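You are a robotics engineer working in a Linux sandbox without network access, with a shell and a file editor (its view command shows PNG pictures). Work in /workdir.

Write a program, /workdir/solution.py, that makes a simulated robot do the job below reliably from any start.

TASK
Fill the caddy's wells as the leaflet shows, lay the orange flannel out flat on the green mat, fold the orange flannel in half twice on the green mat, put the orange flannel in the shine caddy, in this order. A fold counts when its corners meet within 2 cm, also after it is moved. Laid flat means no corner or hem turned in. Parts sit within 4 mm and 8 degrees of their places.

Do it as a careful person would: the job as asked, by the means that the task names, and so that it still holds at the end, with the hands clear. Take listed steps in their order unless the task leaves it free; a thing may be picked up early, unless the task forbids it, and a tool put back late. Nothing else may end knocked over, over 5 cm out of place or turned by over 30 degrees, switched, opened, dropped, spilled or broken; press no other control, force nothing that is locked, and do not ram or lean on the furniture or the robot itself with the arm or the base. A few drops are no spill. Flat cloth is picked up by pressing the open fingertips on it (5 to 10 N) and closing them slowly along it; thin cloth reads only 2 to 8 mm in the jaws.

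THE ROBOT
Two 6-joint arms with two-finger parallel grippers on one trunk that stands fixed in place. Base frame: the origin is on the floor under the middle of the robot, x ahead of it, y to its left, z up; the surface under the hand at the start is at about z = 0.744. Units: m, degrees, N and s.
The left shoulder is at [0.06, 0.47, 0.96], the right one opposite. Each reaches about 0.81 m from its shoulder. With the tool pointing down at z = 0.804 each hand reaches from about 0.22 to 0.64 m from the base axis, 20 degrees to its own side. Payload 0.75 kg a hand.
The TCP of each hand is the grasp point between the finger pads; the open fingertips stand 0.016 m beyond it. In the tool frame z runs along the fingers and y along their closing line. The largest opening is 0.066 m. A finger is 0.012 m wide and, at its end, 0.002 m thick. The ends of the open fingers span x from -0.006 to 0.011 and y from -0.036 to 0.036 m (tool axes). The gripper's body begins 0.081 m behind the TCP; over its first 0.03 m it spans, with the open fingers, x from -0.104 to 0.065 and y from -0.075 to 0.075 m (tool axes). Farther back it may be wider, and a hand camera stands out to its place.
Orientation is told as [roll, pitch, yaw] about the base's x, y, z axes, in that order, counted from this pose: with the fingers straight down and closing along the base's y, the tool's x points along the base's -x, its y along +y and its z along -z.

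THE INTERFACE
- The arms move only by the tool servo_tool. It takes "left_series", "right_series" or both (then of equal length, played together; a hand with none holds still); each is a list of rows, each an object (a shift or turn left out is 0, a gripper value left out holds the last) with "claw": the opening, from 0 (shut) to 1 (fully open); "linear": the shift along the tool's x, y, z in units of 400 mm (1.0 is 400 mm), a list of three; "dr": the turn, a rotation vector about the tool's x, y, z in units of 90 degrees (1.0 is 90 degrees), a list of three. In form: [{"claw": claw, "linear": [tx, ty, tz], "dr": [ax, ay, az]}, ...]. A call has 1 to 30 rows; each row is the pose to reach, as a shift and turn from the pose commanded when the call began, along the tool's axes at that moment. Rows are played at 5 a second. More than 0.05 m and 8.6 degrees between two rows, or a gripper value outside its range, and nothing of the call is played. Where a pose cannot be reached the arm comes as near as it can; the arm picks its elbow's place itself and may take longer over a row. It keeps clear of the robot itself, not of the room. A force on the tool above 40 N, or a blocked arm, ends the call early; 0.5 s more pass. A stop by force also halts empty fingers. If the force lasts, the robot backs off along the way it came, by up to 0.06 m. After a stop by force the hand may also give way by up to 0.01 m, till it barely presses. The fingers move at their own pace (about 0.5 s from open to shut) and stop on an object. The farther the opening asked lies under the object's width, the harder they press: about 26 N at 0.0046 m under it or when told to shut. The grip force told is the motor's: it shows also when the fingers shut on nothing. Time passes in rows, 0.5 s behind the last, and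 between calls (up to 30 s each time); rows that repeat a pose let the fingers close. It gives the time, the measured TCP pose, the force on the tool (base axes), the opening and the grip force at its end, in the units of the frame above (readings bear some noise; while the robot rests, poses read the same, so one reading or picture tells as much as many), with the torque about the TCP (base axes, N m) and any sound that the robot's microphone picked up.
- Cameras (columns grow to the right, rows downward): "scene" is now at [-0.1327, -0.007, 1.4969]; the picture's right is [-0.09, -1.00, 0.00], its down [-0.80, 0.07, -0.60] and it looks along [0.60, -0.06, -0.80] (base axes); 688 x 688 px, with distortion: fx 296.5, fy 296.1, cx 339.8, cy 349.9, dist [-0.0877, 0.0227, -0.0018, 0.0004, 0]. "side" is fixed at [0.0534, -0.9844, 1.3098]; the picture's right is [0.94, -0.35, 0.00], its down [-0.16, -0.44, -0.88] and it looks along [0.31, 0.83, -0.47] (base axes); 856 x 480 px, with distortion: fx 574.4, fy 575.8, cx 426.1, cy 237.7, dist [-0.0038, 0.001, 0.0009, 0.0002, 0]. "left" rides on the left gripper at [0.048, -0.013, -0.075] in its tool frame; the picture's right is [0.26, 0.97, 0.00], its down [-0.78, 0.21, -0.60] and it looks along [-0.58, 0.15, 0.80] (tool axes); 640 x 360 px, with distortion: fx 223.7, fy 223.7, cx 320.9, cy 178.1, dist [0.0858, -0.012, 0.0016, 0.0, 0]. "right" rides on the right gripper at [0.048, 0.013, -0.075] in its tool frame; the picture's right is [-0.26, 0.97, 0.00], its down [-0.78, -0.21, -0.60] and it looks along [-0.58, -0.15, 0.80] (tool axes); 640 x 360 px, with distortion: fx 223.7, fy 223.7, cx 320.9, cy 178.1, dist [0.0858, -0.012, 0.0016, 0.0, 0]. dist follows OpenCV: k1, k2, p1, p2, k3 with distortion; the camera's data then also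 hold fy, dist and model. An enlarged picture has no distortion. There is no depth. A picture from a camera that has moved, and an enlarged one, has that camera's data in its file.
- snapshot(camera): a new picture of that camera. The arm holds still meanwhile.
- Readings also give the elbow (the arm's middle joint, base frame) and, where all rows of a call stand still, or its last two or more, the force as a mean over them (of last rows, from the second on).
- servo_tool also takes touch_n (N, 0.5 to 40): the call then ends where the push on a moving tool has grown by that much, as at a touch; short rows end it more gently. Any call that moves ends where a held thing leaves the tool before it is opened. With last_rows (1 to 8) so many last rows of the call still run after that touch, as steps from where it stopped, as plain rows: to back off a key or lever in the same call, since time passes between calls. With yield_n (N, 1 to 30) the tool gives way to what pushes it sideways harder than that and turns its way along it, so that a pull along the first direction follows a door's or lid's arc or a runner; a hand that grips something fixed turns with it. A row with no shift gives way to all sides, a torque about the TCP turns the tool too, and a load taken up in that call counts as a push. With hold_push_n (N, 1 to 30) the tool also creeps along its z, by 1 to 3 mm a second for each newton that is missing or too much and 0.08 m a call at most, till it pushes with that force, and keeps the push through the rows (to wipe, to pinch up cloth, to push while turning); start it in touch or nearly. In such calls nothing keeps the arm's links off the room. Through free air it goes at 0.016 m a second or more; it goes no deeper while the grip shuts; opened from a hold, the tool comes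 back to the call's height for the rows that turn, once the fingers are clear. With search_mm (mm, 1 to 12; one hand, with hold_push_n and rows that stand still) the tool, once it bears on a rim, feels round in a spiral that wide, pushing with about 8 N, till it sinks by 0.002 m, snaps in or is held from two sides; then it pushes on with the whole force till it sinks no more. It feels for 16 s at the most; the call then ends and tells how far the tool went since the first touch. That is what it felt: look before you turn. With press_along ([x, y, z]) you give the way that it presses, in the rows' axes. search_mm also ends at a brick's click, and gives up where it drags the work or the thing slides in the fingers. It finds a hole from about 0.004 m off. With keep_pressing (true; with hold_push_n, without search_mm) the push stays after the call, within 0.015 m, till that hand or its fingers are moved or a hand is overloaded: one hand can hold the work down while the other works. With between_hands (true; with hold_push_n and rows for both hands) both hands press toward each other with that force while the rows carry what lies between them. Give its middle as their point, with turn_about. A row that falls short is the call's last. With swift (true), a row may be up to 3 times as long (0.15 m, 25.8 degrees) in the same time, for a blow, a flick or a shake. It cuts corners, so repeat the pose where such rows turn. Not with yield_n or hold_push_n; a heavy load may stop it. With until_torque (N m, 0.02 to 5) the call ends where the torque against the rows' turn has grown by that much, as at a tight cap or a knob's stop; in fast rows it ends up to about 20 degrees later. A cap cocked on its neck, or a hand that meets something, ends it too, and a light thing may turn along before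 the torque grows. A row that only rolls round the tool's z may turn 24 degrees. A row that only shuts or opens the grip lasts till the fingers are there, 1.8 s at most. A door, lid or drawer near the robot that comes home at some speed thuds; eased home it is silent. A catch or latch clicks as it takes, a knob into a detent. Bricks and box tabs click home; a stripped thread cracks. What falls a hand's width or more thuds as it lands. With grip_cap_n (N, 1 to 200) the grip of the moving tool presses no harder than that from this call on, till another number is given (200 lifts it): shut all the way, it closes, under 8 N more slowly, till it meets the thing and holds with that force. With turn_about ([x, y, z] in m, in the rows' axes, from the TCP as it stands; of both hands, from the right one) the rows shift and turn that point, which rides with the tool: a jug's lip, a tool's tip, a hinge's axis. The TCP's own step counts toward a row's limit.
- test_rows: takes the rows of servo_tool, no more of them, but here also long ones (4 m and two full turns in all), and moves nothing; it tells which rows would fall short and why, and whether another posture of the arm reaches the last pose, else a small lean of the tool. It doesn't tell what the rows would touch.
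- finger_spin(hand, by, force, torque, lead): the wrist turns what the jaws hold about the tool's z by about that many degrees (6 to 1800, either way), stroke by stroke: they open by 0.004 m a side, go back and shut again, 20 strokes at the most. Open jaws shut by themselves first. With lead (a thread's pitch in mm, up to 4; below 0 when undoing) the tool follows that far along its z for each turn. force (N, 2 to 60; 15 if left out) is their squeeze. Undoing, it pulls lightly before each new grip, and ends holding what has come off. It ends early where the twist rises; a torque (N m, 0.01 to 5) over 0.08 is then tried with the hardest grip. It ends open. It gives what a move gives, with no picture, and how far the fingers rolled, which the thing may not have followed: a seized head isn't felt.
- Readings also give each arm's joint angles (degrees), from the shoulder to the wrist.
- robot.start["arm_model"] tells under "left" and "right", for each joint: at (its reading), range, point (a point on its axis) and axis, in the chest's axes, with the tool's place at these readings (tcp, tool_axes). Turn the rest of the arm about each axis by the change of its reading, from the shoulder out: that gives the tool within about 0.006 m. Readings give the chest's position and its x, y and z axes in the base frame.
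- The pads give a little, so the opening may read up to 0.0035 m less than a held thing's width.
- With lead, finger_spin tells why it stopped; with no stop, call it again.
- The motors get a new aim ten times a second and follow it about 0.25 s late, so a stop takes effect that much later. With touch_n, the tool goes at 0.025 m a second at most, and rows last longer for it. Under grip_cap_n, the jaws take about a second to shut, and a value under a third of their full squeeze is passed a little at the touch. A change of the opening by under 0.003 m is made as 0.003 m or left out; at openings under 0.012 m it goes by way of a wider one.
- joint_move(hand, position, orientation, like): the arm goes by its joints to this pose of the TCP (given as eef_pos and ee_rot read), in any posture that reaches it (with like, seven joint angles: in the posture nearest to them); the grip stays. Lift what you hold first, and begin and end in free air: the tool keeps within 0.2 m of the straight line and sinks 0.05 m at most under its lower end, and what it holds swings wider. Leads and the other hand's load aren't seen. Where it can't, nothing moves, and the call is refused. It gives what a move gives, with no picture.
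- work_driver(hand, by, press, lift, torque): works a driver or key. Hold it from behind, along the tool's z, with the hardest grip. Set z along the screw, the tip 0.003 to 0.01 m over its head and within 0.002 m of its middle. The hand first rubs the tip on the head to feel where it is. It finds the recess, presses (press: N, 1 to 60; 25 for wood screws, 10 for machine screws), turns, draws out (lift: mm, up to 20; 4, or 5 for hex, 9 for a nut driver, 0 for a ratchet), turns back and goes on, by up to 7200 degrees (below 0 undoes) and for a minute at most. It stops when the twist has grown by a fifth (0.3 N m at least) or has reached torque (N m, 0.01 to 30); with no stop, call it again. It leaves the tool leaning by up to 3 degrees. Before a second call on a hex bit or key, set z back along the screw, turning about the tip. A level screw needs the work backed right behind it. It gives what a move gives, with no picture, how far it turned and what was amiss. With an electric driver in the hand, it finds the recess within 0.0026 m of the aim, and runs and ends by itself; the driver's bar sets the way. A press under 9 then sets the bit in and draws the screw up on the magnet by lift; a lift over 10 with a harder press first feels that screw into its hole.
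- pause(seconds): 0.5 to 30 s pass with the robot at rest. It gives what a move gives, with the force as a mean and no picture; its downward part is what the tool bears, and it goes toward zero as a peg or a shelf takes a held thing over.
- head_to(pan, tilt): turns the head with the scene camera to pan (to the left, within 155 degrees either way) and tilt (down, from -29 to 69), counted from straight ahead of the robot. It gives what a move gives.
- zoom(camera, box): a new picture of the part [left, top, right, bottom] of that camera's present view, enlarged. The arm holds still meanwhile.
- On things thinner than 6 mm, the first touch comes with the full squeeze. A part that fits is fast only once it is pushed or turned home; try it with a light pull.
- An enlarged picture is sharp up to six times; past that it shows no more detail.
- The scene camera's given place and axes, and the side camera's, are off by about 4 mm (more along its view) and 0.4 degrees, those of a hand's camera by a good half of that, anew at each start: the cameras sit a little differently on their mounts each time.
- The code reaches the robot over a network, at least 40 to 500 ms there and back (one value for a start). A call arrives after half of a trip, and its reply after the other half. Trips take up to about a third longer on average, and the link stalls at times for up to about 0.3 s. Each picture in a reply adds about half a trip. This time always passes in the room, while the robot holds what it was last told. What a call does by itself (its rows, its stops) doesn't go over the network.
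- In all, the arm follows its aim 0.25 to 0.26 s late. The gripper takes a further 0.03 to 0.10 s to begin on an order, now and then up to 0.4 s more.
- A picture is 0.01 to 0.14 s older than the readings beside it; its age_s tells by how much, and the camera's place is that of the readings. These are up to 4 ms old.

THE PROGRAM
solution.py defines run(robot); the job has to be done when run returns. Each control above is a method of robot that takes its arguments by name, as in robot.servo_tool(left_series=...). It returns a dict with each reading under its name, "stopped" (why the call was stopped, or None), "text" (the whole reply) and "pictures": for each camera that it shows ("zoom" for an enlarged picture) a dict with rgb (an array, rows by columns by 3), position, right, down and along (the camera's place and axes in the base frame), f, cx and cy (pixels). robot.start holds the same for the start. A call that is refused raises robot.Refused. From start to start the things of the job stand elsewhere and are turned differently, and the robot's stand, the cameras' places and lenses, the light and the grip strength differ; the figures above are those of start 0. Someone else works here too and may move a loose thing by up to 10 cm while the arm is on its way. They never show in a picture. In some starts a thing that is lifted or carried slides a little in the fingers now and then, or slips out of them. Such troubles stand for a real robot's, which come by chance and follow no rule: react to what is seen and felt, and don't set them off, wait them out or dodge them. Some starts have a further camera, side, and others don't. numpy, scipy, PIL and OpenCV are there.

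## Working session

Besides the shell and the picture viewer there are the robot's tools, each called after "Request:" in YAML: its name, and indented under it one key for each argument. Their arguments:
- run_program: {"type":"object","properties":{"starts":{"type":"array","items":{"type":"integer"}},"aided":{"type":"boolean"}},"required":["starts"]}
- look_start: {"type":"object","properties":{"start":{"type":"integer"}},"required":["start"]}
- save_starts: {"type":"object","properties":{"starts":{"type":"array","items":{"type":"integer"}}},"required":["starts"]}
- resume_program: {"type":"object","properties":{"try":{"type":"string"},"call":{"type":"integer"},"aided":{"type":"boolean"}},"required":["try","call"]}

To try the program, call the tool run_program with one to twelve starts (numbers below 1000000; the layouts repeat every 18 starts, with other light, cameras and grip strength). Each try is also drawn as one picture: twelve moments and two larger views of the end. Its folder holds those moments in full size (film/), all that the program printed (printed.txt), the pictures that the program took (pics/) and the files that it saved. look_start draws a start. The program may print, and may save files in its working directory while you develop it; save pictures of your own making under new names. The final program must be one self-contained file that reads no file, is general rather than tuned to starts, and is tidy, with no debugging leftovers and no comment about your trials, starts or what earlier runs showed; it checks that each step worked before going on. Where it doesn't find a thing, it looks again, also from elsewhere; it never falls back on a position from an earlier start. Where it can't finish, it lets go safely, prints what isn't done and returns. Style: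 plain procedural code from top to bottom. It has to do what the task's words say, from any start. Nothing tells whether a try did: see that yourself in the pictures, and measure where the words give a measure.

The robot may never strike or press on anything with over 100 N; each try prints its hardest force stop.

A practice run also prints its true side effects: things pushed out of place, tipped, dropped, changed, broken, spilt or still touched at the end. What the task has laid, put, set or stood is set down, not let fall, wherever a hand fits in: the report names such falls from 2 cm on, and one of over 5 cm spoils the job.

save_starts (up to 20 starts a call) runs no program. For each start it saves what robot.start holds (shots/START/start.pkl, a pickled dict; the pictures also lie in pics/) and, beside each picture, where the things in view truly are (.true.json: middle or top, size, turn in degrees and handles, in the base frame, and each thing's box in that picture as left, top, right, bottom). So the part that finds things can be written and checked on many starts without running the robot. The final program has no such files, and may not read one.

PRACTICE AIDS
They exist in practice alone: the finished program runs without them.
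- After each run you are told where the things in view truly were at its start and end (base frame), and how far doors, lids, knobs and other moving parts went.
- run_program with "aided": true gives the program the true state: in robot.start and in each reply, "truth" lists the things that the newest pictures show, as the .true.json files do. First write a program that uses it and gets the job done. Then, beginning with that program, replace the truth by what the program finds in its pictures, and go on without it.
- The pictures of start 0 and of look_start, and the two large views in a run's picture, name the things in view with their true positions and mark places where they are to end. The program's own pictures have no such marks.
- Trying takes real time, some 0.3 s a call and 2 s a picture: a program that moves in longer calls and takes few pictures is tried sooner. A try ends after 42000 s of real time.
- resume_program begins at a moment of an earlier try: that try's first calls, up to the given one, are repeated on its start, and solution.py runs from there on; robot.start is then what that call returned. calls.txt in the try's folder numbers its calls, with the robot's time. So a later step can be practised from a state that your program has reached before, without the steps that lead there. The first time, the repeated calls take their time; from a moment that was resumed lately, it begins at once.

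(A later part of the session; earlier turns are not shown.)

```bash
cd /workdir && ls dev | head -100 && wc -l dev/[1-9][0-9]_*.py && cat dev/build.sh && cat dev/e40.py
```

```text
10_core.py
20_survey.py
25_hands.py
30_parts.py
35_flannel.py
40_cloth.py
45_hems.py
50_flatten.py
60_fold.py
70_stow.py
80_job.py
__pycache__
_cache.py
_dbl12.py
_flat12.py
_laid12.py
_quart12.py
_slid12.py
_state.py
_v.py
base0.py
both.sh
build.sh
cache.py
calls.py
cl.sh
corners.py
crops.py
dbg.py
dry.py
e1.py
e10.py
e11.py
e12.py
e13.py
e14.py
e15.py
e16.py
e17.py
e18.py
e19.py
e2.py
e20.py
e21.py
e22.py
e23.py
e24.py
e25.py
e26.py
e27.py
e28.py
e29.py
e3.py
e30.py
e31.py
e32.py
e33.py
e34.py
e35.py
e4.py
e40.py
e5.py
e6.py
e7.py
e8.py
e9.py
ex.py
fl.sh
fl2.sh
last.sh
lg.sh
load.py
mont.py
obs1.pkl
old_cloth.py
old_flatten.py
old_flatten2.py
old_flatten3.py
old_fold.py
old_fold2.py
old_fold3.py
old_fold4.py
old_fold5.py
old_fold6.py
old_fold7.py
old_fold8.py
old_parts.py
old_parts2.py
peeks.py
resume.py
seq.py
sh.sh
shape.py
sim.py
t1.py
t10.py
t11.py
t12.py
t13.py
t14.py
   459 dev/10_core.py
   368 dev/20_survey.py
   122 dev/25_hands.py
   439 dev/30_parts.py
   150 dev/35_flannel.py
   137 dev/40_cloth.py
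   105 dev/45_hems.py
   244 dev/50_flatten.py
   106 dev/60_fold.py
    92 dev/70_stow.py
    34 dev/80_job.py
  2256 total
#!/bin/bash
# build.sh exp.py -> dev build with logging; build.sh -> final
cd /workdir
if [ -n "$1" ]; then cat dev/[1-8][0-9]_*.py dev/dbg.py "$@" > solution.py; else cat dev/[1-9][0-9]_*.py > solution.py; fi
python3 -m py_compile solution.py && wc -l solution.py; date

@guarded
def run(robot):
    prepare(robot)
    fill_wells()
    mark("filled")
    PEEK.update(["hang"])
    undone = []
    fold_and_put_away(undone)
    log("PAIRS", pairs(cloth("end")))
```

```bash
cd /workdir && cat dev/10_*.py
```

```text
"""Fills the shine caddy, lays the flannel flat, folds it twice and puts it in the caddy."""
import itertools
import math
import re

import cv2
import numpy as np
from scipy.ndimage import gaussian_filter1d, maximum_filter1d
from scipy.optimize import least_squares
from scipy.spatial.transform import Rotation

# ---------------------------------------------------------------- the robot

HANDS = ("left", "right")
SIDE = {"left": 1.0, "right": -1.0}
SHOULDER = {hand: np.array([0.06, 0.47 * SIDE[hand], 0.96]) for hand in HANDS}
UPPER_ARM, FOREARM, WRIST_TO_TCP = 0.3058, 0.300, 0.1997
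TIP = 0.016  # the fingertips beyond the TCP
FULL_OPENING = 0.066
JOINT_LOW = np.radians([-170, -85, 14, -150, 12, -165])
JOINT_HIGH = np.radians([170, 79.5, 160, 150, 120, 165])
JOINT_FRICTION = np.array([0.0031, 0.0139, 0.0120, 0.0032, 0.0041, 0.0071])  # rad of command lost to friction
JOINT_SOFTNESS = np.array([0.0, 0.029, 0.030, 0.045, 0.045, 0.056])  # rad of sag per unit of gravity load
JOINT_STIFFNESS = np.array([50.0, 300.0, 250.0, 12.0, 42.0, 12.0])  # N m for each rad
FINGERTIP = np.array([0.003, 0.0, TIP])  # midway between the ends of the fingers, in tool axes
PLATFORM_X, PLATFORM_Z = 0.18, 0.83  # front edge and top of the robot's stand
UP = np.array([0.0, 0.0, 1.0])
FINGERS_DOWN = np.diag([-1.0, 1.0, -1.0])

# What the program knows: the robot, its last readings, its calibration and the places of things.
state = {}


class Trouble(Exception):
    """A step could not be done."""


# ---------------------------------------------------------------- geometry

def unit(v):
    return v / max(np.linalg.norm(v), 1e-12)


def turn(vector):
    return Rotation.from_rotvec(vector).as_matrix()


def turn_between(start, end):
    """The rotation vector, in base axes, that takes one set of axes to another."""
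    return Rotation.from_matrix(end @ start.T).as_rotvec()


def at_height(point, z):
    return np.array([point[0], point[1], z])


def heading(angle):
    return np.array([math.cos(angle), math.sin(angle), 0.0])


def bearing(vector):
    return math.atan2(vector[1], vector[0])


def wrapped(angle, period=2 * math.pi):
    return (angle + period / 2) % period - period / 2


def from_frame(frame, points):
    """Base coordinates of points given in a level frame (x, y, yaw)."""
    return np.asarray(points, float) @ turn(UP * frame[2]).T + [frame[0], frame[1], 0.0]


def to_frame(frame, points):
    return (np.asarray(points, float) - [frame[0], frame[1], 0.0]) @ turn(UP * frame[2])


# ---------------------------------------------------------------- kinematics

def joints_of(hand, position, axes):
    """The six joint angles that give a TCP pose, with the elbow up."""
    reach = position - WRIST_TO_TCP * axes[:, 2] - SHOULDER[hand]
    out, length = unit(at_height(reach, 0.0)), np.linalg.norm(reach)
    across = np.array([-out[1], out[0], 0.0])
    cosine = (UPPER_ARM ** 2 + length ** 2 - FOREARM ** 2) / (2 * UPPER_ARM * length)
    rise = math.atan2(reach[2], reach @ out) + math.acos(min(cosine, 1.0))
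    forearm = unit(reach - UPPER_ARM * (math.cos(rise) * out + math.sin(rise) * UP))
    hinge = unit(np.cross(forearm, axes[:, 2]))
    return np.array([
        bearing(out), math.pi / 2 - rise, rise - math.atan2(forearm[2], forearm @ out),
        math.atan2(np.cross(across, hinge) @ forearm, across @ hinge),
        math.acos(np.clip(forearm @ axes[:, 2], -1, 1)),
        math.atan2(np.cross(hinge, axes[:, 1]) @ axes[:, 2], hinge @ axes[:, 1])])


def arm_shape(hand, q):
    """Elbow, wrist, wrist hinge axis and tool axes for six joint angles."""
    out = heading(q[0])
    across = np.array([-out[1], out[0], 0.0])
    elbow = SHOULDER[hand] + UPPER_ARM * (math.sin(q[1]) * out + math.cos(q[1]) * UP)
    forearm = math.sin(q[1] + q[2]) * out + math.cos(q[1] + q[2]) * UP
    hinge = math.cos(q[3]) * across + math.sin(q[3]) * np.cross(forearm, across)
    z = math.cos(q[4]) * forearm + math.sin(q[4]) * np.cross(hinge, forearm)
    y = math.cos(q[5]) * hinge + math.sin(q[5]) * np.cross(z, hinge)
    return elbow, elbow + FOREARM * forearm, hinge, np.array([np.cross(y, z), y, z]).T


def pose_of(hand, q):
    _, wrist, _, axes = arm_shape(hand, q)
    return wrist + WRIST_TO_TCP * axes[:, 2], axes


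def gravity_load(hand, q):
    """The pull of the arm's weight on each joint, as a lever length."""
    elbow, wrist, hinge, axes = arm_shape(hand, q)
    tcp = wrist + WRIST_TO_TCP * axes[:, 2]
    out, shoulder = heading(q[0]), SHOULDER[hand]
    hand_moment = np.cross(tcp - wrist - 0.04 * axes[:, 0], -UP)
    return np.array([0.0, (elbow + tcp - 2 * shoulder) @ out, (0.7 * wrist + 0.3 * tcp - elbow) @ out,
                     hand_moment @ unit(wrist - elbow), hand_moment @ hinge, hand_moment @ axes[:, 2]])


def joint_error(hand, q, errors):
    """How far the joints truly stand beyond their readings."""
    load = gravity_load(hand, q)
    return errors[:6] + errors[6:12] * load + errors[12:18] * np.tanh(load / 0.01)


def true_pose(hand, q, errors):
    position, axes = pose_of(hand, q + joint_error(hand, q, errors))
    return position + errors[18:21] + axes @ errors[21:24], axes


def readings_for(hand, position, axes):
    """The joint readings at which the tool truly has this pose."""
    errors = state["errors"][hand]
    q = joints_of(hand, position - errors[18:21] - axes @ errors[21:24], axes)
    return q - joint_error(hand, q - errors[:6], errors)


def within_reach(hand, position, axes):
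    q = readings_for(hand, position, axes)
    return bool(np.all(q > JOINT_LOW) and np.all(q < JOINT_HIGH))


def tool_axes(facing, lean=np.zeros(3)):
    """Fingers down with the camera looking along a bearing, then the tips swung toward lean (rad)."""
    return turn(np.cross(lean, UP)) @ turn(UP * facing) @ FINGERS_DOWN


def attitude(axes):
    """The facing and the lean of these tool axes."""
    lean = math.acos(min(-axes[2, 2], 1.0)) * unit(at_height(axes[:, 2], 0.0))
    return bearing(turn(np.cross(UP, lean)) @ -axes[:, 0]), lean


def outward(hand, position):
    return unit(at_height(position - SHOULDER[hand], 0.0))


# ---------------------------------------------------------------- moving

def command(name, **arguments):
    reply = getattr(state["robot"], name)(**arguments)
    if "left_eef_pos" in reply:
        state["readings"] = reply
    return reply


def read_pose(hand):
    readings = state["readings"]
    axes = Rotation.from_euler("xyz", readings[hand + "_ee_rot"], degrees=True).as_matrix() @ FINGERS_DOWN
    return np.array(readings[hand + "_eef_pos"]), axes


def read_joints(hand):
    return joints_of(hand, *read_pose(hand))


def hand_pose(hand):
    """Where the tool truly is."""
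    return true_pose(hand, read_joints(hand), state["errors"][hand])


def opening(hand):
    return state["readings"][hand + "_grip_width"]


def give(hand, q):
    """How far each joint gives way for each newton that pushes the fingertips up."""
    heights = [(position + axes @ FINGERTIP)[2] for position, axes in (pose_of(hand, q + step) for step in 1e-5 * np.eye(7, 6))]
    return (np.array(heights[:6]) - heights[6]) / 1e-5 / JOINT_STIFFNESS


def motor_aim(hand, q, going):
    """The pose to command so that the soft joints, going this way, come to rest at readings q."""
    aim = q - JOINT_SOFTNESS * gravity_load(hand, q) + JOINT_FRICTION * going + state["trim"][hand]
    return pose_of(hand, aim - state["push"][hand] * give(hand, q) if state["push"][hand] else aim)


def play(aims, claws=None, **options):
    """Plays lists of commanded poses, for one hand or both, in one call."""
    series = {}
    for hand, poses in aims.items():
        origin, frame = state["aim"][hand]
        rows = [{"linear": (frame.T @ (position - origin) / 0.4).tolist(),
                 "dr": (frame.T @ turn_between(frame, axes) / (math.pi / 2)).tolist()} for position, axes in poses]
        for row, claw in zip(rows, (claws or {}).get(hand, [])):
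            row["claw"] = float(np.clip(claw, 0.0, 1.0))
        series[hand + "_series"] = rows
    reply = command("servo_tool", **series, **options)
    short = re.search(r"hand out of reach.*?row (\d+)", reply["text"])
    for hand, poses in aims.items():
        state["aim"][hand] = poses[int(short[1]) - 1 if short else -1]
        if reply["stopped"]:
            take_stock(hand)
        elif short:
            state["goal"][hand] = hand_pose(hand)
            state["astray"].add(hand)
    return dict(reply, stopped=reply["stopped"] or short)


def take_stock(hand):
    """Takes the pose that the readings tell as the goal, after a call that ended at a place of its own."""
    state["goal"][hand] = hand_pose(hand)
    state["going"][hand], state["push"][hand] = np.zeros(6), 0.0
    state["aim"][hand] = motor_aim(hand, read_joints(hand), 0.0)
    state["astray"].add(hand)


def blend(hand, start, end, share, swing):
    """A pose between two others: on the straight line, or swinging round the shoulder.

    The wrist rolls the way that its range allows, which is not always the shorter one."""
    first, last = start[0] - SHOULDER[hand], end[0] - SHOULDER[hand]
    angle = wrapped(bearing(last) - bearing(first))
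    (facing, lean), (end_facing, end_lean) = attitude(start[1]), attitude(end[1])
    roll = wrapped(end_facing - bearing(last)) - wrapped(facing - bearing(first))
    swung, whole = turn(UP * angle * share * swing), turn(-UP * angle * swing)
    return (SHOULDER[hand] + swung @ (first + share * (whole @ last - first)),
            tool_axes(facing + share * (angle + roll), swung @ (lean + share * (whole @ end_lean - lean))))


def follow(paths, step=0.03, swing=False, jaws=None, widths=None, **options):
    """Takes the hands together through lists of true poses, at most step metres a row.

    With jaws, their opening changes evenly to that width on the way; widths gives an opening for each row."""
    aims = {hand: [] for hand in paths}
    for leg in range(len(next(iter(paths.values())))):
        ends = {hand: (state["goal"][hand], path[leg]) for hand, path in paths.items()}
        count = 1
        for hand, (start, end) in ends.items():
            middle = blend(hand, start, end, 0.5, swing)
            for a, b in ((start, middle), (middle, end)):
                count = max(count, math.ceil(2 * np.linalg.norm(b[0] - a[0]) / step - 1e-6),
                            math.ceil(2 * np.linalg.norm(turn_between(a[1], b[1])) / 0.11))
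        for hand, (start, end) in ends.items():
            last = readings_for(hand, *start)
            for row in range(1, count + 1):
                q = readings_for(hand, *blend(hand, start, end, row / count, swing))
                state["going"][hand] = np.clip(state["going"][hand] + (q - last) / 0.002, -1, 1)
                aims[hand].append(motor_aim(hand, q, state["going"][hand]))
                last = q
            state["goal"][hand] = end
    aims = short_rows(aims)
    rows = len(next(iter(aims.values())))
    claws = {} if jaws is None else {hand: claw_ramp(hand, jaws, rows) for hand in aims}
    if widths is not None:
        claws = {hand: np.r_[widths, [widths[-1]] * rows][:rows] / FULL_OPENING for hand in aims}
    for first in range(0, rows, 30):
        reply = play({hand: poses[first:first + 30] for hand, poses in aims.items()},
                     {hand: ramp[first:first + 30] for hand, ramp in claws.items()}, **options)
        if reply["stopped"]:
            break
    return reply


def claw_ramp(hand, width, rows):
    return np.linspace(opening(hand), width, rows + 1)[1:] / FULL_OPENING


def short_rows(aims):
    """Splits the rows that would be too long to be played."""
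    split = {hand: [] for hand in aims}
    for row in range(len(next(iter(aims.values())))):
        ends = {hand: (poses[row - 1] if row else state["aim"][hand], poses[row]) for hand, poses in aims.items()}
        count = math.ceil(max(max(np.linalg.norm(b[0] - a[0]) / 0.049, np.linalg.norm(turn_between(a[1], b[1])) / 0.147,
                                  1.0) for a, b in ends.values()))
        for hand, (start, end) in ends.items():
            split[hand] += [blend(hand, start, end, (k + 1) / count, False) for k in range(count)]
    return split


def move(hand, position, axes=None, **options):
    return follow({hand: [(position, state["goal"][hand][1] if axes is None else axes)]}, **options)


def settle(hands, tolerance=0.001, tries=4):
    """Nudges the joints until the hands rest at their goals."""
    for _ in range(tries):
        aims = {}
        for hand in hands:
            if np.linalg.norm(hand_pose(hand)[0] - state["goal"][hand][0]) > tolerance:
                wanted = readings_for(hand, *state["goal"][hand])
                miss = wanted - read_joints(hand)
                miss[np.abs(miss) < 0.0006] = 0.0
                reverse = miss * state["going"][hand] < 0
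                state["trim"][hand] = np.clip(state["trim"][hand] + np.where(reverse, 0.5, 1.0) * miss, -0.04, 0.04)
                state["going"][hand] = np.where(miss != 0, np.sign(miss) * np.where(reverse, 0.7, 1.0),
                                                state["going"][hand])
                aims[hand] = [motor_aim(hand, wanted, state["going"][hand])]
        if not aims:
            break
        play(short_rows(aims))


def set_jaws(widths, rows=1, **options):
    """Opens or closes the jaws of some hands to the given widths, over so many rows."""
    claws = {hand: claw_ramp(hand, width, rows) for hand, width in widths.items()}
    return play({hand: [state["aim"][hand]] * rows for hand in widths}, claws, **options)


def reset_aim(hand):
    """Commands the present goal outright, so that the commanded pose is known again. Only in free air."""
    state["trim"][hand] = np.zeros(6)
    position, axes = motor_aim(hand, readings_for(hand, *state["goal"][hand]), state["going"][hand])
    angles = Rotation.from_matrix(axes @ FINGERS_DOWN).as_euler("xyz", degrees=True)
    try:
        command("joint_move", hand=hand, position=position.tolist(), orientation=angles.tolist(),
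                like=state["readings"][hand + "_joint angles"])
        state["aim"][hand] = (position, axes)
        state["astray"].discard(hand)
    except state["robot"].Refused:
        take_stock(hand)


def park(hands):
    """Lifts the hands and swings them aside, out of the scene camera's view of the bench."""
    paths = {}
    for hand in hands:
        position, axes = state["goal"][hand]
        state["trim"][hand] = np.zeros(6)
        out = outward(hand, position)
        span = min((position - SHOULDER[hand]) @ out, 0.4)
        facing = math.radians(35) * SIDE[hand]
        rest = at_height(SHOULDER[hand] + 0.27 * heading(facing), 1.06)
        if np.linalg.norm(position - rest) > 0.08:
            paths[hand] = [(at_height(SHOULDER[hand] + span * out, 1.0), tool_axes(bearing(out))),
                           (rest, tool_axes(facing))]
    if paths:
        follow(paths, step=0.04, swing=True)
    for hand in sorted(state["astray"] & set(hands)):
        reset_aim(hand)


# ---------------------------------------------------------------- cameras

def camera_axes(view):
    return np.array([view["right"], view["down"], view["along"]]).T


def placed(view, position, axes):
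    return dict(view, position=position, right=axes[:, 0], down=axes[:, 1], along=axes[:, 2])


def project(view, points):
    local = (np.asarray(points, float) - view["position"]) @ camera_axes(view)
    depth = np.maximum(local[..., 2], 1e-3)
    x, y = np.clip(local[..., 0] / depth, -2, 2), np.clip(local[..., 1] / depth, -2, 2)
    k1, k2, p1, p2, k3 = view.get("dist", np.zeros(5))
    r2 = x * x + y * y
    scale = 1 + r2 * (k1 + r2 * (k2 + r2 * k3))
    u = x * scale + 2 * p1 * x * y + p2 * (r2 + 2 * x * x)
    v = y * scale + p1 * (r2 + 2 * y * y) + 2 * p2 * x * y
    return np.stack([view["f"] * u + view["cx"], view.get("fy", view["f"]) * v + view["cy"]], -1)


def sight_lines(view, pixels):
    matrix = np.array([[view["f"], 0, view["cx"]], [0, view.get("fy", view["f"]), view["cy"]], [0, 0, 1]])
    flat = cv2.undistortPoints(np.array(pixels, float).reshape(-1, 1, 2), matrix,
                               np.array(view.get("dist", np.zeros(5)), float))[:, 0]
    return np.c_[flat, np.ones(len(flat))] @ camera_axes(view).T


def on_level(view, pixels, z):
    """Where the lines of sight through pixels meet a level plane."""
    lines = sight_lines(view, pixels)
    return view["position"] + lines * ((z - view["position"][2]) / lines[:, 2])[:, None]


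def sample(image, pixels):
    """Values of a picture at pixels; zero outside it."""
    shape = pixels.shape[:-1]
    flat = pixels.reshape(-1, 2).astype(np.float32)
    grid = np.resize(flat, (-(-max(len(flat), 1) // 1024), 1024, 2))
    values = cv2.remap(image, grid, None, cv2.INTER_LINEAR)
    return values.reshape((-1,) + image.shape[2:])[:len(flat)].reshape(shape + image.shape[2:])


def level_grid(low, high, cell, z):
    xs, ys = np.meshgrid(np.arange(low[0], high[0], cell), np.arange(low[1], high[1], cell), indexing="ij")
    return np.stack([xs, ys, np.full_like(xs, z)], -1)


def corrected_scene(view, errors):
    return placed(view, view["position"] + errors[:3], turn(errors[3:6]) @ camera_axes(view))


def scene_view():
    view = command("snapshot", camera="scene")["pictures"]["scene"]
    state["lens"] = view
    return corrected_scene(view, state["scene errors"])


def scene_zoom(points):
    """An enlarged picture from the scene camera that holds these points."""
    pixels = project(corrected_scene(state["lens"], state["scene errors"]), points)
    size = np.array(state["lens"]["rgb"].shape[1::-1], float)
    half = min(max(np.ptp(pixels, axis=0).max() / 2, size[0] / 12), size.min() / 2)
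    middle = np.clip((pixels.min(0) + pixels.max(0)) / 2, half, size - half)
    view = command("zoom", camera="scene", box=np.r_[middle - half, middle + half].tolist())["pictures"]["zoom"]
    return corrected_scene(view, state["scene errors"])


def corrected_hand(view, errors):
    position, axes = true_pose(view["hand"], view["joints"], errors)
    mount, mount_axes = state["mount"][view["hand"]]
    mount, mount_axes = mount + errors[24:27], turn(errors[27:30]) @ mount_axes
    return dict(placed(view, position + axes @ mount, axes @ mount_axes), mount=(mount, mount_axes),
                tool=(position, axes))


def in_tool_frame(view):
    return placed(view, *view["mount"])


def hand_view(hand, box=None):
    """A picture from a hand's camera, or an enlarged part of it."""
    if box is None:
        view = command("snapshot", camera=hand)["pictures"][hand]
    else:
        view = command("zoom", camera=hand, box=[float(v) for v in box])["pictures"]["zoom"]
    mount, mount_axes = state["mount"][hand]
    axes = Rotation.from_matrix(camera_axes(view) @ mount_axes.T).as_matrix()
    view = dict(view, hand=hand, opening=opening(hand), joints=joints_of(hand, view["position"] - axes @ mount, axes))
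    return corrected_hand(view, state["errors"][hand])


def begin(robot):
    state.update(robot=robot, readings=robot.start, lens=robot.start["pictures"]["scene"], goal={}, going={}, aim={},
                 mount={}, errors={hand: np.zeros(30) for hand in HANDS}, trim={hand: np.zeros(6) for hand in HANDS})
    state["scene errors"], state["push"], state["astray"] = np.zeros(6), {hand: 0.0 for hand in HANDS}, set()
    for hand in HANDS:
        view, (position, axes) = robot.start["pictures"][hand], read_pose(hand)
        state["mount"][hand] = (axes.T @ (view["position"] - position),
                                Rotation.from_matrix(axes.T @ camera_axes(view)).as_matrix())
        take_stock(hand)
        reset_aim(hand)
```

```bash
cd /workdir && cat dev/25_hands.py dev/35_flannel.py
```

```text
# ---------------------------------------------------------------- placing the fingertips

# Points that enclose the gripper's body, the housing on its front and the camera on its back, in tool axes.
HAND_HULL = np.array([[x, y, z] for x in (-0.035, 0.035) for y in (-0.075, 0.075) for z in (-0.075, -0.15)]
                     + [[x, y, z] for x, z in ((-0.104, -0.081), (-0.13, -0.11), (-0.11, -0.15), (0.068, -0.06))
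                        for y in (-0.028, 0.028)])


def tips_at(point, axes):
    return point - axes @ FINGERTIP, axes


def tips_of(hand):
    position, axes = hand_pose(hand)
    return position + axes @ FINGERTIP


def shifted(pose, shift):
    return pose[0] + shift, pose[1]


def level(vector):
    return unit(at_height(vector, 0.0))


def other(hand):
    return HANDS[hand == "left"]


def surface_at(points):
    """The points on the bench, the mat or the caddy under or over these."""
    points = np.array(points, float)
    in_caddy = to_frame(state["caddy"], points)[..., :2]
    on_mat = np.all(np.abs(to_frame(state["mat"], points)[..., :2]) < MAT_HALF + 0.01, -1)
    points[..., 2] = np.where(np.all(np.abs(in_caddy) < CADDY_HALF, -1),
                              np.where(in_caddy[..., 0] < DECK_BACK, DECK_Z, TRAY_Z), np.where(on_mat, MAT_Z, BENCH_Z))
    return points


def is_free(hand, position, axes, width=0.05):
    """Whether a pose is within reach, with a little to spare, and clear of bench, robot's stand and leaflet."""
    if not within_reach(hand, position + 0.012 * outward(hand, position) - 0.01 * UP, axes):
        return False
    fingers = [[x * (0.008 + 0.3 * rise), y * (width / 2 + 0.004 + 0.55 * rise), TIP - rise]
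               for rise in np.arange(0.036, 0.08, 0.006) for x in (1, -1) for y in (1, -1)]
    shape = np.r_[HAND_HULL, fingers]
    aim = motor_aim(hand, readings_for(hand, position, axes), 0.0)
    hull = position + shape @ axes.T
    both = np.r_[hull, aim[0] + shape @ aim[1].T]
    beyond = to_frame(state["mat"], hull)[:, 0] - MAT_HALF - 0.5 * (hull[:, 2] - BENCH_Z)
    return bool(hull[:, 2].min() > MAT_Z + 0.006 and not np.any((both[:, 0] < PLATFORM_X) & (both[:, 2] < PLATFORM_Z + 0.005))
                and not np.any((beyond > 0) & (hull[:, 2] < 1.03) & (hull[:, 1] < state["mat"][1] + 0.13)))


def leaning(hand, point, facing, toward, leans, tilt=np.zeros(3)):
    """The first free pose with the fingertips at a point, among those that lean toward a direction by these degrees."""
    for lean in leans:
        pose = tips_at(point, tool_axes(facing, np.radians(lean * toward + tilt)))
        if is_free(hand, *pose):
            return pose
    return None


def carrying(hand, point, facing, tilt=np.zeros(3), least=0):
    """A free pose with the fingertips at a point, or as near it as there is one, leaning no more than it must."""
    home = at_height(SHOULDER[hand] + 0.35 * heading(-0.7 * SIDE[hand]), max(point[2], 0.9))
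    for share in np.linspace(0, 1, 41):
        place = point + share * (home - point)
        pose = (leaning(hand, place, facing, outward(hand, place), range(least, 75, 2), tilt)
                or leaning(hand, place, facing, -heading(0), range(3, 31, 3), tilt))
        if pose is not None:
            return pose
    raise Trouble("a place is out of reach")


def apart(poses):
    """Whether the two hands are clear of each other in these poses."""
    hulls = [poses[hand][0] + HAND_HULL @ poses[hand][1].T for hand in HANDS]
    ways = np.array([heading(angle) + slope * UP for angle in np.arange(0, 6.3, 0.1) for slope in (-0.4, -0.2, 0, 0.2, 0.4)]).T
    return bool(np.any((hulls[0] @ ways).min(0) > (hulls[1] @ ways).max(0)))


def go(poses, shift=np.zeros(3), **options):
    return follow({hand: [shifted(pose, shift)] for hand, pose in poses.items()}, **options)


def goals(hands):
    return {hand: state["goal"][hand] for hand in hands}


def approach(poses, height=0.07):
    """Brings hands from where they are to a height over their poses, keeping well above the bench."""
    paths = {}
    for hand, pose in poses.items():
        above = shifted(pose, height * UP)
        on_way = blend(hand, state["goal"][hand], above, 0.6, True)
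        paths[hand] = [(at_height(on_way[0], max(on_way[0][2], 0.93)), on_way[1]), above]
    follow(paths, step=0.045, swing=True)


def push_down(hands, push):
    """The options of a call in which the hands press straight down."""
    down = np.zeros(3)
    for hand in hands:
        high, low = (pose_of(hand, readings_for(hand, *shifted(state["goal"][hand], z * UP))) for z in (0.0, -0.01))
        down += unit(low[0] - high[0]) @ state["aim"][hand][1]
    return {"hold_push_n": push, "press_along": unit(down).tolist()}


def pitched(facing, pitch):
    return tool_axes(facing, pitch * heading(facing))


def facing_of(hand):
    return attitude(state["goal"][hand][1])[0]


def held_point(hand):
    position, axes = state["goal"][hand]
    return position + axes @ FINGERTIP


# ---------------------------------------------------------------- seeing the flannel

FLANNEL = 0.27  # the length of its sides
FIRST_STRIPE = 0.06  # how far from a corner the first red stripe crosses each hem
CLOTH_Z = 0.745
CELL = 0.001


def tints_at(view, points):
    """The warmth and redness seen at points. The flannel's warmth is about 1.3 where it faces the camera, less on folds."""
    red, green, blue = np.moveaxis(sample(log_colours(view, 0.6), project(view, points)), -1, 0)
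    warmth = np.where(red > 0, red - blue - state["bench"][0] + state["bench"][2], 0)
    return warmth, red - green - 0.39 * warmth


def map_flannel(view, low, high, cell=CELL):
    """Maps of the flannel from above, or None."""
    grid = level_grid(low, high, cell, CLOTH_Z)
    warmth, redness = tints_at(view, grid)
    over_caddy = np.all(np.abs(to_frame(state["caddy"], grid)[..., :2] - [0.008, -0.008]) < CADDY_HALF + 0.012 + cell, -1)
    cores = patches(opened(warmth > 0.9, 3), 0.0004 / cell ** 2)
    near = cv2.distanceTransform(np.uint8(~np.any(cores, 0)), cv2.DIST_L2, 3) * cell < 0.012 if cores else False
    found = patches(near & (warmth > np.where(over_caddy, 0.9, 0.4)), 0.008 / cell ** 2)
    if not found:
        return None
    return {"grid": grid, "warmth": warmth, "stripes": redness - np.median(redness[found[0]]), "mask": filled(found[0])}


def outline_of(flannel):
    """The outline as evenly spaced points, anticlockwise from above."""
    rows = max(cv2.findContours(flannel["mask"].astype(np.uint8), cv2.RETR_EXTERNAL, cv2.CHAIN_APPROX_NONE)[0], key=len)
    points = gaussian_filter1d(flannel["grid"][rows[:, 0, 1], rows[:, 0, 0]], 0.8, axis=0, mode="wrap")
    if cv2.contourArea(points[:, :2].astype(np.float32), True) < 0:
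        points = points[::-1]
    points = np.r_[points, points[:1]]
    run = np.r_[0, np.cumsum(np.linalg.norm(np.diff(points, axis=0), axis=1))]
    return np.stack([np.interp(np.arange(0, run[-1], CELL), run, points[:, k]) for k in range(3)], -1)


def mapped(flannel, name, points):
    """Values of one of the flannel's maps at points."""
    cells = (np.asarray(points) - flannel["grid"][0, 0])[..., 1::-1] / CELL
    return sample(flannel[name].astype(np.float32), cells)


def fit_line(points):
    """The middle and direction of points along a line, and how far they stray from it."""
    middle = points.mean(0)
    _, spreads, directions = np.linalg.svd(points - middle, full_matrices=False)
    return middle, directions[0] * np.sign(directions[0] @ (points[-1] - points[0])), spreads[1] / len(points) ** 0.5


def first_stripe(flannel, leg, side):
    """How far along a stretch of the outline the first stripe meets it."""
    inward = side * np.cross(UP, leg[8:] - leg[:-8]) / (8 * CELL)
    redness = np.mean([mapped(flannel, "stripes", leg[4:-4] + inset * inward) for inset in (0.003, 0.005, 0.007)], 0)
    hits = np.flatnonzero((redness > 0.07) & (redness == maximum_filter1d(redness, 9)))
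    return (hits[0] + 4) * CELL if len(hits) else math.inf


def stripe_depths(flannel, start, end):
    """How far to the left of a line a stripe runs along it, near its start, its middle and its end."""
    depths = np.arange(0.018, 0.095, CELL)
    lines = start + np.linspace(0.04, 0.96, 60)[:, None, None] * (end - start) + depths[:, None] * np.cross(UP, unit(end - start))
    redness = np.median(mapped(flannel, "stripes", lines).reshape(3, 20, -1), 1)
    return depths[gaussian_filter1d(redness, 1.5, axis=1).argmax(1)]


def dent_depths(flannel, start, end):
    """How far to the left of a line the flannel begins, at a hundred places along it."""
    depths = np.arange(-0.02, 0.08, CELL)
    lines = np.linspace(start, end, 100)[:, None] + depths[:, None] * np.cross(UP, unit(end - start))
    return depths[((mapped(flannel, "mask", lines) > 0.5) | (depths == depths[-1])).argmax(1)]


def find_tips(flannel):
    """The points where the outline juts out, each with its two legs and how much it looks like a flat corner."""
    outline = flannel["outline"]
    bends = sum(np.arctan2(np.cross(outline - np.roll(outline, span, 0), np.roll(outline, -span, 0) - outline)[:, 2],
                           ((outline - np.roll(outline, span, 0)) * (np.roll(outline, -span, 0) - outline)).sum(1))
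                for span in (4, 10, 20)) / 3
    tips = []
    for index in np.flatnonzero((bends == maximum_filter1d(bends, 41, mode="wrap")) & (bends > 0.5)):
        around = np.roll(outline, -index, 0)
        legs = [around[:85], np.r_[around[:1], around[:-85:-1]]]
        lines = [fit_line(leg[3:40]) for leg in legs]
        inward = unit(np.cross(UP, lines[0][1] - lines[1][1]))
        angle = math.acos(np.clip(lines[0][1] @ lines[1][1], -1, 1))
        fan = np.array([around[0] + reach * turn(UP * angle * share) @ inward
                        for reach in np.arange(0.008, 0.04, 0.003) for share in np.linspace(-0.3, 0.3, 7)])
        marks = {"angle": angle, "stray": max(line[2] for line in lines), "spread": mapped(flannel, "warmth", fan).std(),
                 "first": first_stripe(flannel, legs[0], 1), "second": first_stripe(flannel, legs[1], -1)}
        stripes = np.mean([1 / (1 + ((marks[k] - FIRST_STRIPE) / 0.012) ** 2) if marks[k] < 1 else 0.25
                           for k in ("first", "second")])
        shape = 1 / (1 + (((angle - math.pi / 2) / 0.3) ** 2 + (marks["stray"] / 0.001) ** 2
                          + (marks["spread"] / 0.08) ** 2) / 4)
        half = np.clip(angle, 1.4, 2.0) / 2
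        tips.append({"point": around[0], "inward": inward, "legs": [turn(UP * sign * half) @ inward for sign in (-1, 1)],
                     "corner": stripes ** 2 * (0.5 + 0.5 * shape) * 0.8 + 0.2 * shape, "marks": marks})
    return tips


def fit_box(outline):
    """The corners where the four straight sides of an outline meet: far left, near left, near right, far right."""
    yaw = wrapped(math.radians(cv2.minAreaRect(outline[:, :2].astype(np.float32))[2]), math.pi / 2)
    local = to_frame((0, 0, yaw), outline)
    low, high = local.min(0), local.max(0)
    sides = []
    for axis, bound in ((0, high), (1, high), (0, low), (1, low)):
        share = (local[:, 1 - axis] - low[1 - axis]) / (high - low)[1 - axis]
        side = outline[(np.abs(local[:, axis] - bound[axis]) < 0.4 * (high - low)[axis]) & (np.abs(share - 0.5) < 0.36)]
        if len(side) < 10:
            return from_frame((0, 0, yaw), [[high[0], high[1], CLOTH_Z], [low[0], high[1], CLOTH_Z],
                                            [low[0], low[1], CLOTH_Z], [high[0], low[1], CLOTH_Z]])
        dx, dy, x, y = cv2.fitLine(side[:, :2].astype(np.float32) / CELL, cv2.DIST_HUBER, 0, 0.01, 0.01).ravel()
        sides.append(np.cross([x * CELL, y * CELL, 1.0], [dx, dy, 0.0]))
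    meets = np.cross(sides, np.roll(sides, -1, 0))
    return np.c_[meets[:, :2] / meets[:, 2:], [CLOTH_Z] * 4]


def describe(flannel):
    flannel["outline"] = outline_of(flannel)
    flannel["middle"] = flannel["grid"][flannel["mask"]].mean(0)
    flannel["area"] = flannel["mask"].sum() * CELL ** 2
    flannel["tips"] = find_tips(flannel)
    flannel["box"] = box = fit_box(flannel["outline"])
    flannel["sides"] = np.linalg.norm(box - np.roll(box, 1, 0), axis=1)
    flannel["gaps"] = np.linalg.norm(flannel["outline"] - box[:, None], axis=2).min(1)
    flannel["dents"] = np.array([dent_depths(flannel, box[k], box[(k + 1) % 4]) for k in range(4)])
    flannel["tucks"] = FIRST_STRIPE - np.array([stripe_depths(flannel, box[k], box[(k + 1) % 4]) for k in range(4)])
    flannel["frame"] = np.r_[box.mean(0)[:2], bearing(box[0] + box[3] - box[1] - box[2])]
    return flannel


def look_at_flannel():
    """Finds the flannel in a wide view and maps it from an enlarged one. The hands must be out of the way."""
    for attempt in range(3):
        view = scene_view()
        state["bench"] = bench_seen(view)
        rough = map_flannel(view, BENCH_LOW, BENCH_HIGH, 0.003)
        if rough is not None:
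            points = rough["grid"][rough["mask"]]
            low, high = points.min(0) - 0.025, points.max(0) + 0.025
            flannel = map_flannel(scene_zoom(corners_of(np.r_[(low + high)[:2] / 2, 0], (high - low) / 2, CLOTH_Z)),
                                  low, high)
            if flannel is not None:
                return describe(flannel)
    raise Trouble("the flannel was not found")
```

```bash
cd /workdir && cat dev/40_cloth.py dev/45_hems.py
```

```text
# ---------------------------------------------------------------- handling cloth


def pressing(hand, point, facing, pitch=0, tilt=np.zeros(3)):
    """A free pose with both fingertips on the surface at a point, pitched about as asked, or None."""
    for lean in sorted(range(-44, 45, 2), key=lambda lean: abs(lean - pitch)):
        heel = 0.0035 + 0.003 * abs(math.sin(math.radians(lean)))
        pose = leaning(hand, surface_at(point) + heel * UP, facing, heading(facing), [lean], tilt)
        if pose is not None:
            return pose
    return None


def thickness(hand):
    """What the shut jaws hold, with what their squeeze takes away."""
    return opening(hand) + 0.000022 * state["readings"][hand + "_finger_force"]


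def holding(hands):
    return all(opening(hand) > 0.001 for hand in hands)


def bear_down(hands, push):
    """Has the motors press the fingertips straight down with a force, where they stand."""
    aims = {}
    for hand in hands:
        q, first = readings_for(hand, *state["goal"][hand]), state["aim"][hand]
        state["push"][hand], state["going"][hand] = push, np.array([0.0, push > 0, 0.0, 0.0, 0.0, 0.0])
        aims[hand] = [blend(hand, first, motor_aim(hand, q, state["going"][hand]), share, False) for share in (0.25, 0.5, 0.75, 1.0)]
    play(aims)


def slide_jaws(shifts, width):
    """Brings the pressing jaws slowly to a width, while each hand moves by its shift. Near their end they shut at once."""
    first, starts, push = max(opening(hand) for hand in shifts), goals(shifts), max(state["push"].values())
    for _ in range(4):
        now = max(opening(hand) for hand in shifts)
        widths = np.linspace(now, width, math.ceil(abs(width - now) / 0.0045 + 1e-6) + 1)[1:]
        widths = np.repeat(np.r_[widths[:-1][widths[:-1] > 0.012], width], 2)
        shares = (np.convolve(np.r_[now, widths], [0.5, 0.5], "valid") - first) / (width - first)
        if not follow({hand: [shifted(starts[hand], shift * share) for share in shares] for hand, shift in shifts.items()},
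                      widths=widths)["stopped"]:
            break
        for hand, shift in shifts.items():
            state["goal"][hand] = shifted(starts[hand], shift * (opening(hand) - first) / (width - first))
        bear_down(shifts, push)
    set_jaws({hand: width for hand in shifts})


def rise(hands, shift):
    """Lifts the hands off the surface that they pressed on."""
    bear_down(hands, 0.0)
    go(goals(hands), shift, step=0.012)


def press(poses, push):
    """Sets the fingertips down exactly, from just above, and presses."""
    go(poses, 0.004 * UP, step=0.007)
    settle(poses, 0.0008, 3)
    go(poses, step=0.004)
    bear_down(poses, push)


def pinch(poses, shifts, width, push=8.0, doubled=(), lift=0.02 * UP):
    """From above their poses, presses the open fingertips on the cloth, closes them along it and lifts a little.

    Each hand moves by its shift as the jaws gather the cloth. One that stays empty tries again, more firmly."""
    empty = poses
    for more in (0.0, 3.0):
        go(empty, 0.025 * UP, step=0.02, jaws=width)
        press(empty, push + more)
        peek(empty, "push")
        slide_jaws({hand: shifts[hand] for hand in empty}, 0.0)
        peek(empty, "shut")
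        rise(empty, lift)
        peek(empty, "up")
        empty = {hand: pose for hand, pose in empty.items() if thickness(hand) < (0.0035 if hand in doubled else 0.0017)}
        if not empty:
            return True
    return False


def let_go(hands):
    """Opens the jaws over the cloth and lifts them clear of it."""
    set_jaws({hand: 0.04 for hand in hands}, 4)
    go(goals(hands), 0.06 * UP, step=0.02)


def pat(hand, point, facing):
    """Presses the cloth down at a point with shut fingertips."""
    pose = pressing(hand, point, facing)
    if pose is not None:
        approach({hand: pose}, 0.1)
        go({hand: pose}, 0.04 * UP, step=0.02, jaws=0.0)
        settle([hand], 0.001, 2)
        go({hand: pose}, 0.003 * UP, step=0.006)
        bear_down([hand], 10.0)
        rise([hand], 0.08 * UP)


def drag(starts, ends):
    """Presses the shut fingertips of both hands on the cloth at two points and slides it. False if they can't reach."""
    for hands, facing in itertools.product((HANDS, HANDS[::-1]), np.radians([70, 55, 40, 25, 10])):
        first, last = ({hand: pressing(hand, point, -SIDE[hand] * facing, 10) for hand, point in zip(hands, points)}
                       for points in (starts, ends))
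        if None not in [*first.values(), *last.values()] and apart(first) and apart(last):
            approach(first)
            go(first, 0.02 * UP, step=0.02, jaws=0.0)
            press(first, 5.0)
            go(last, step=0.008)
            rise(HANDS, 0.06 * UP)
            return True
    return False


def slide_flannel(flannel, place):
    """Draws the open flannel to a place by the two corners that lead. False if the hands can't do that."""
    corners = corners_of((0.0, 0.0, 0.0), (0.105, 0.105), CLOTH_Z)
    lead = corners[np.argsort(corners @ to_frame(flannel["frame"], np.r_[place[:2], 0.0]))[2:]]
    lead = lead[np.argsort(-lead[:, 1])]
    return drag(from_frame(flannel["frame"], lead), from_frame(place, lead))


def side_by_side(middle, across, span, turns, pitch=0):
    """Poses of both hands, span apart on a line with a bearing, each turned from it by its own angle."""
    for least in range(0, 50, 6):
        poses = {hand: carrying(hand, middle + SIDE[hand] * span / 2 * heading(across), across + turns[hand],
                                pitch * heading(across + turns[hand]), least) for hand in HANDS}
        if apart(poses):
            break
    return poses


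def follow_all(poses, step):
    follow({hand: [pair[hand] for pair in poses] for hand in poses[0]}, step=step)


# ---------------------------------------------------------------- holding the flannel by a hem

HEM = 0.03  # how much of a hem is gathered into the jaws
HEM_WIDTH = 0.04
SIDE_GAP = 0.018  # how far from its ends both hands pinch a hem
HANGING = 0.24  # how far the flannel hangs down from them
FACE_TO_FACE = {"left": math.pi, "right": 0.0}
NEAR, FAR = -1, 1
# Reach and rise of the hands as the free hem meets the mat. It has to brush the mat first, or it tucks under.
BRUSH = ((-0.087, 0.042), (-0.087, 0.022), (-0.04, 0.009), (0.008, -0.004), (0.053, -0.036), (0.097, -0.077), (0.14, -0.108))


def line_of(left, right):
    """The middle, bearing and length of the line from a point on the right to one on the left."""
    return (left + right) / 2, bearing(left - right), np.linalg.norm((left - right)[:2])


def flaw(flannel, hem):
    """How much is turned in along the near or the far hem and at its two corners."""
    k, tucks = 2 + hem, flannel["tucks"]
    return max(np.abs(flannel["dents"][k, 3:-3]).max(), *flannel["gaps"][[k, (k + 1) % 4]], *tucks[k], tucks[k - 1, -1],
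               tucks[(k + 1) % 4, 0])


def hem_line(flannel, hem):
    """The line between the two places on the near or the far hem that lie nearest to its ends in a single layer."""
    k, ends = 2 + hem, []
    corners, dents = flannel["box"][[k, (k + 1) % 4]], flannel["dents"][k]
    inward, spacing = np.cross(UP, unit(corners[1] - corners[0])), np.linalg.norm(corners[1] - corners[0]) / 99
    for order, tuck in ((1, flannel["tucks"][k - 1, -1]), (-1, flannel["tucks"][(k + 1) % 4, 0])):
        missing = max(np.argmax(np.abs(dents[::order]) < 0.008) * spacing, tuck)
        index = round((SIDE_GAP + min(missing, 0.05) * (missing > 0.009)) / spacing)
        ends.append(np.linspace(*corners[::order], 100)[index] + np.median(dents[::order][index - 2:index + 3]) * inward)
    return line_of(*ends[::-hem])


def hem_hold(point, across, span):
    """Poses of the hands that face each other over a hem, with a point midway between them."""
    return side_by_side(point, across, span, FACE_TO_FACE, 14)


def hem_grips(hem, middle, across, span):
    """Poses with the open jaws astride both ends of a line on a hem, or None if the hands have no room there."""
    inside = middle - hem * (HEM - HEM_WIDTH / 2) * heading(across - math.pi / 2)
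    for pitch in (14, 22, 30):
        poses = {hand: pressing(hand, inside + SIDE[hand] * span / 2 * heading(across), across + FACE_TO_FACE[hand], pitch)
                 for hand in HANDS}
        if None not in poses.values() and apart(poses):
            return poses
    return None


def brush_path(place, way, length):
    """The points that the hands pass, between stand and leaflet, as they land a hem this far below them at a place."""
    points = from_frame(place, [[way * reach, 0.0, MAT_Z + length + rise] for reach, rise in BRUSH])
    points[:, 0] = np.clip(points[:, 0], PLATFORM_X + 0.025, min(state["mat"][0] + MAT_HALF - 0.01, 0.65))
    return points


def lift_by_hem(hem, line, start, yaw):
    """Both hands pinch a hem at the ends of a line, peel the flannel off and carry it to a point. False if they missed."""
    (middle, across, span), poses = line, hem_grips(hem, *line)
    inward = -hem * heading(across - math.pi / 2)
    approach({hand: shifted(poses[hand], 0.015 * SIDE[hand] * heading(across)) for hand in HANDS})
    if not pinch(poses, {hand: (HEM_WIDTH / 2 + 0.001) * inward for hand in HANDS}, HEM_WIDTH, 8.0):
        let_go(HANDS)
        return False
    log("HEM", hem, "%.3f" % span, ["%.4f" % thickness(hand) for hand in HANDS])
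    peeled = at_height(middle + 0.11 * inward, start[2])
    follow_all([hem_hold(at_height(peeled, MAT_Z + 0.18), across, span)]
               + [hem_hold(peeled + share * (start - peeled), across + share * wrapped(yaw + math.pi / 2 - across), span)
                  for share in np.linspace(0, 1, 5)], 0.025)
    return holding(HANDS)


def land_hem(points, yaw, span):
    """Takes the hands, with the flannel hanging from them, slowly to the first two points and briskly along the rest."""
    path = [hem_hold(point, yaw + math.pi / 2, span) for point in points]
    follow_all(path[:2], 0.025)
    peek(HANDS, "hang")
    follow_all(path[2:], 0.06)


def lay_hem(hem, middle, across, span):
    """Brings the near or far hem in the hands down to a line and lets it spring open there."""
    def over(short, height):
        return hem_hold(at_height(middle - hem * short * heading(across - math.pi / 2), MAT_Z + height), across, span)

    follow_all([over(0.1, 0.07), over(0.065, 0.042), over(0.038, 0.028), over(0.018, 0.018)], 0.014)
    settle(HANDS, 0.001, 2)
    go(over(0.018 - HEM_WIDTH / 2, 0.018), step=0.004, jaws=HEM_WIDTH)
    go(over(0.018 - HEM_WIDTH / 2, 0.08), step=0.02)


def hem_place(place, hem):
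    """The frame at the middle of the near or far hem of a flannel that lies flat at a place."""
    return np.r_[from_frame(place, [hem * FLANNEL / 2, 0.0, 0.0])[:2], place[2]]


def lay_out(hem, span, place):
    """Lays the flannel, which hangs by its near or far hem, flat at a place."""
    land_hem(brush_path(hem_place(place, -hem), hem, HANGING), place[2], span)
    lay_hem(hem, hem_place(place, hem), place[2] + math.pi / 2, span)
```

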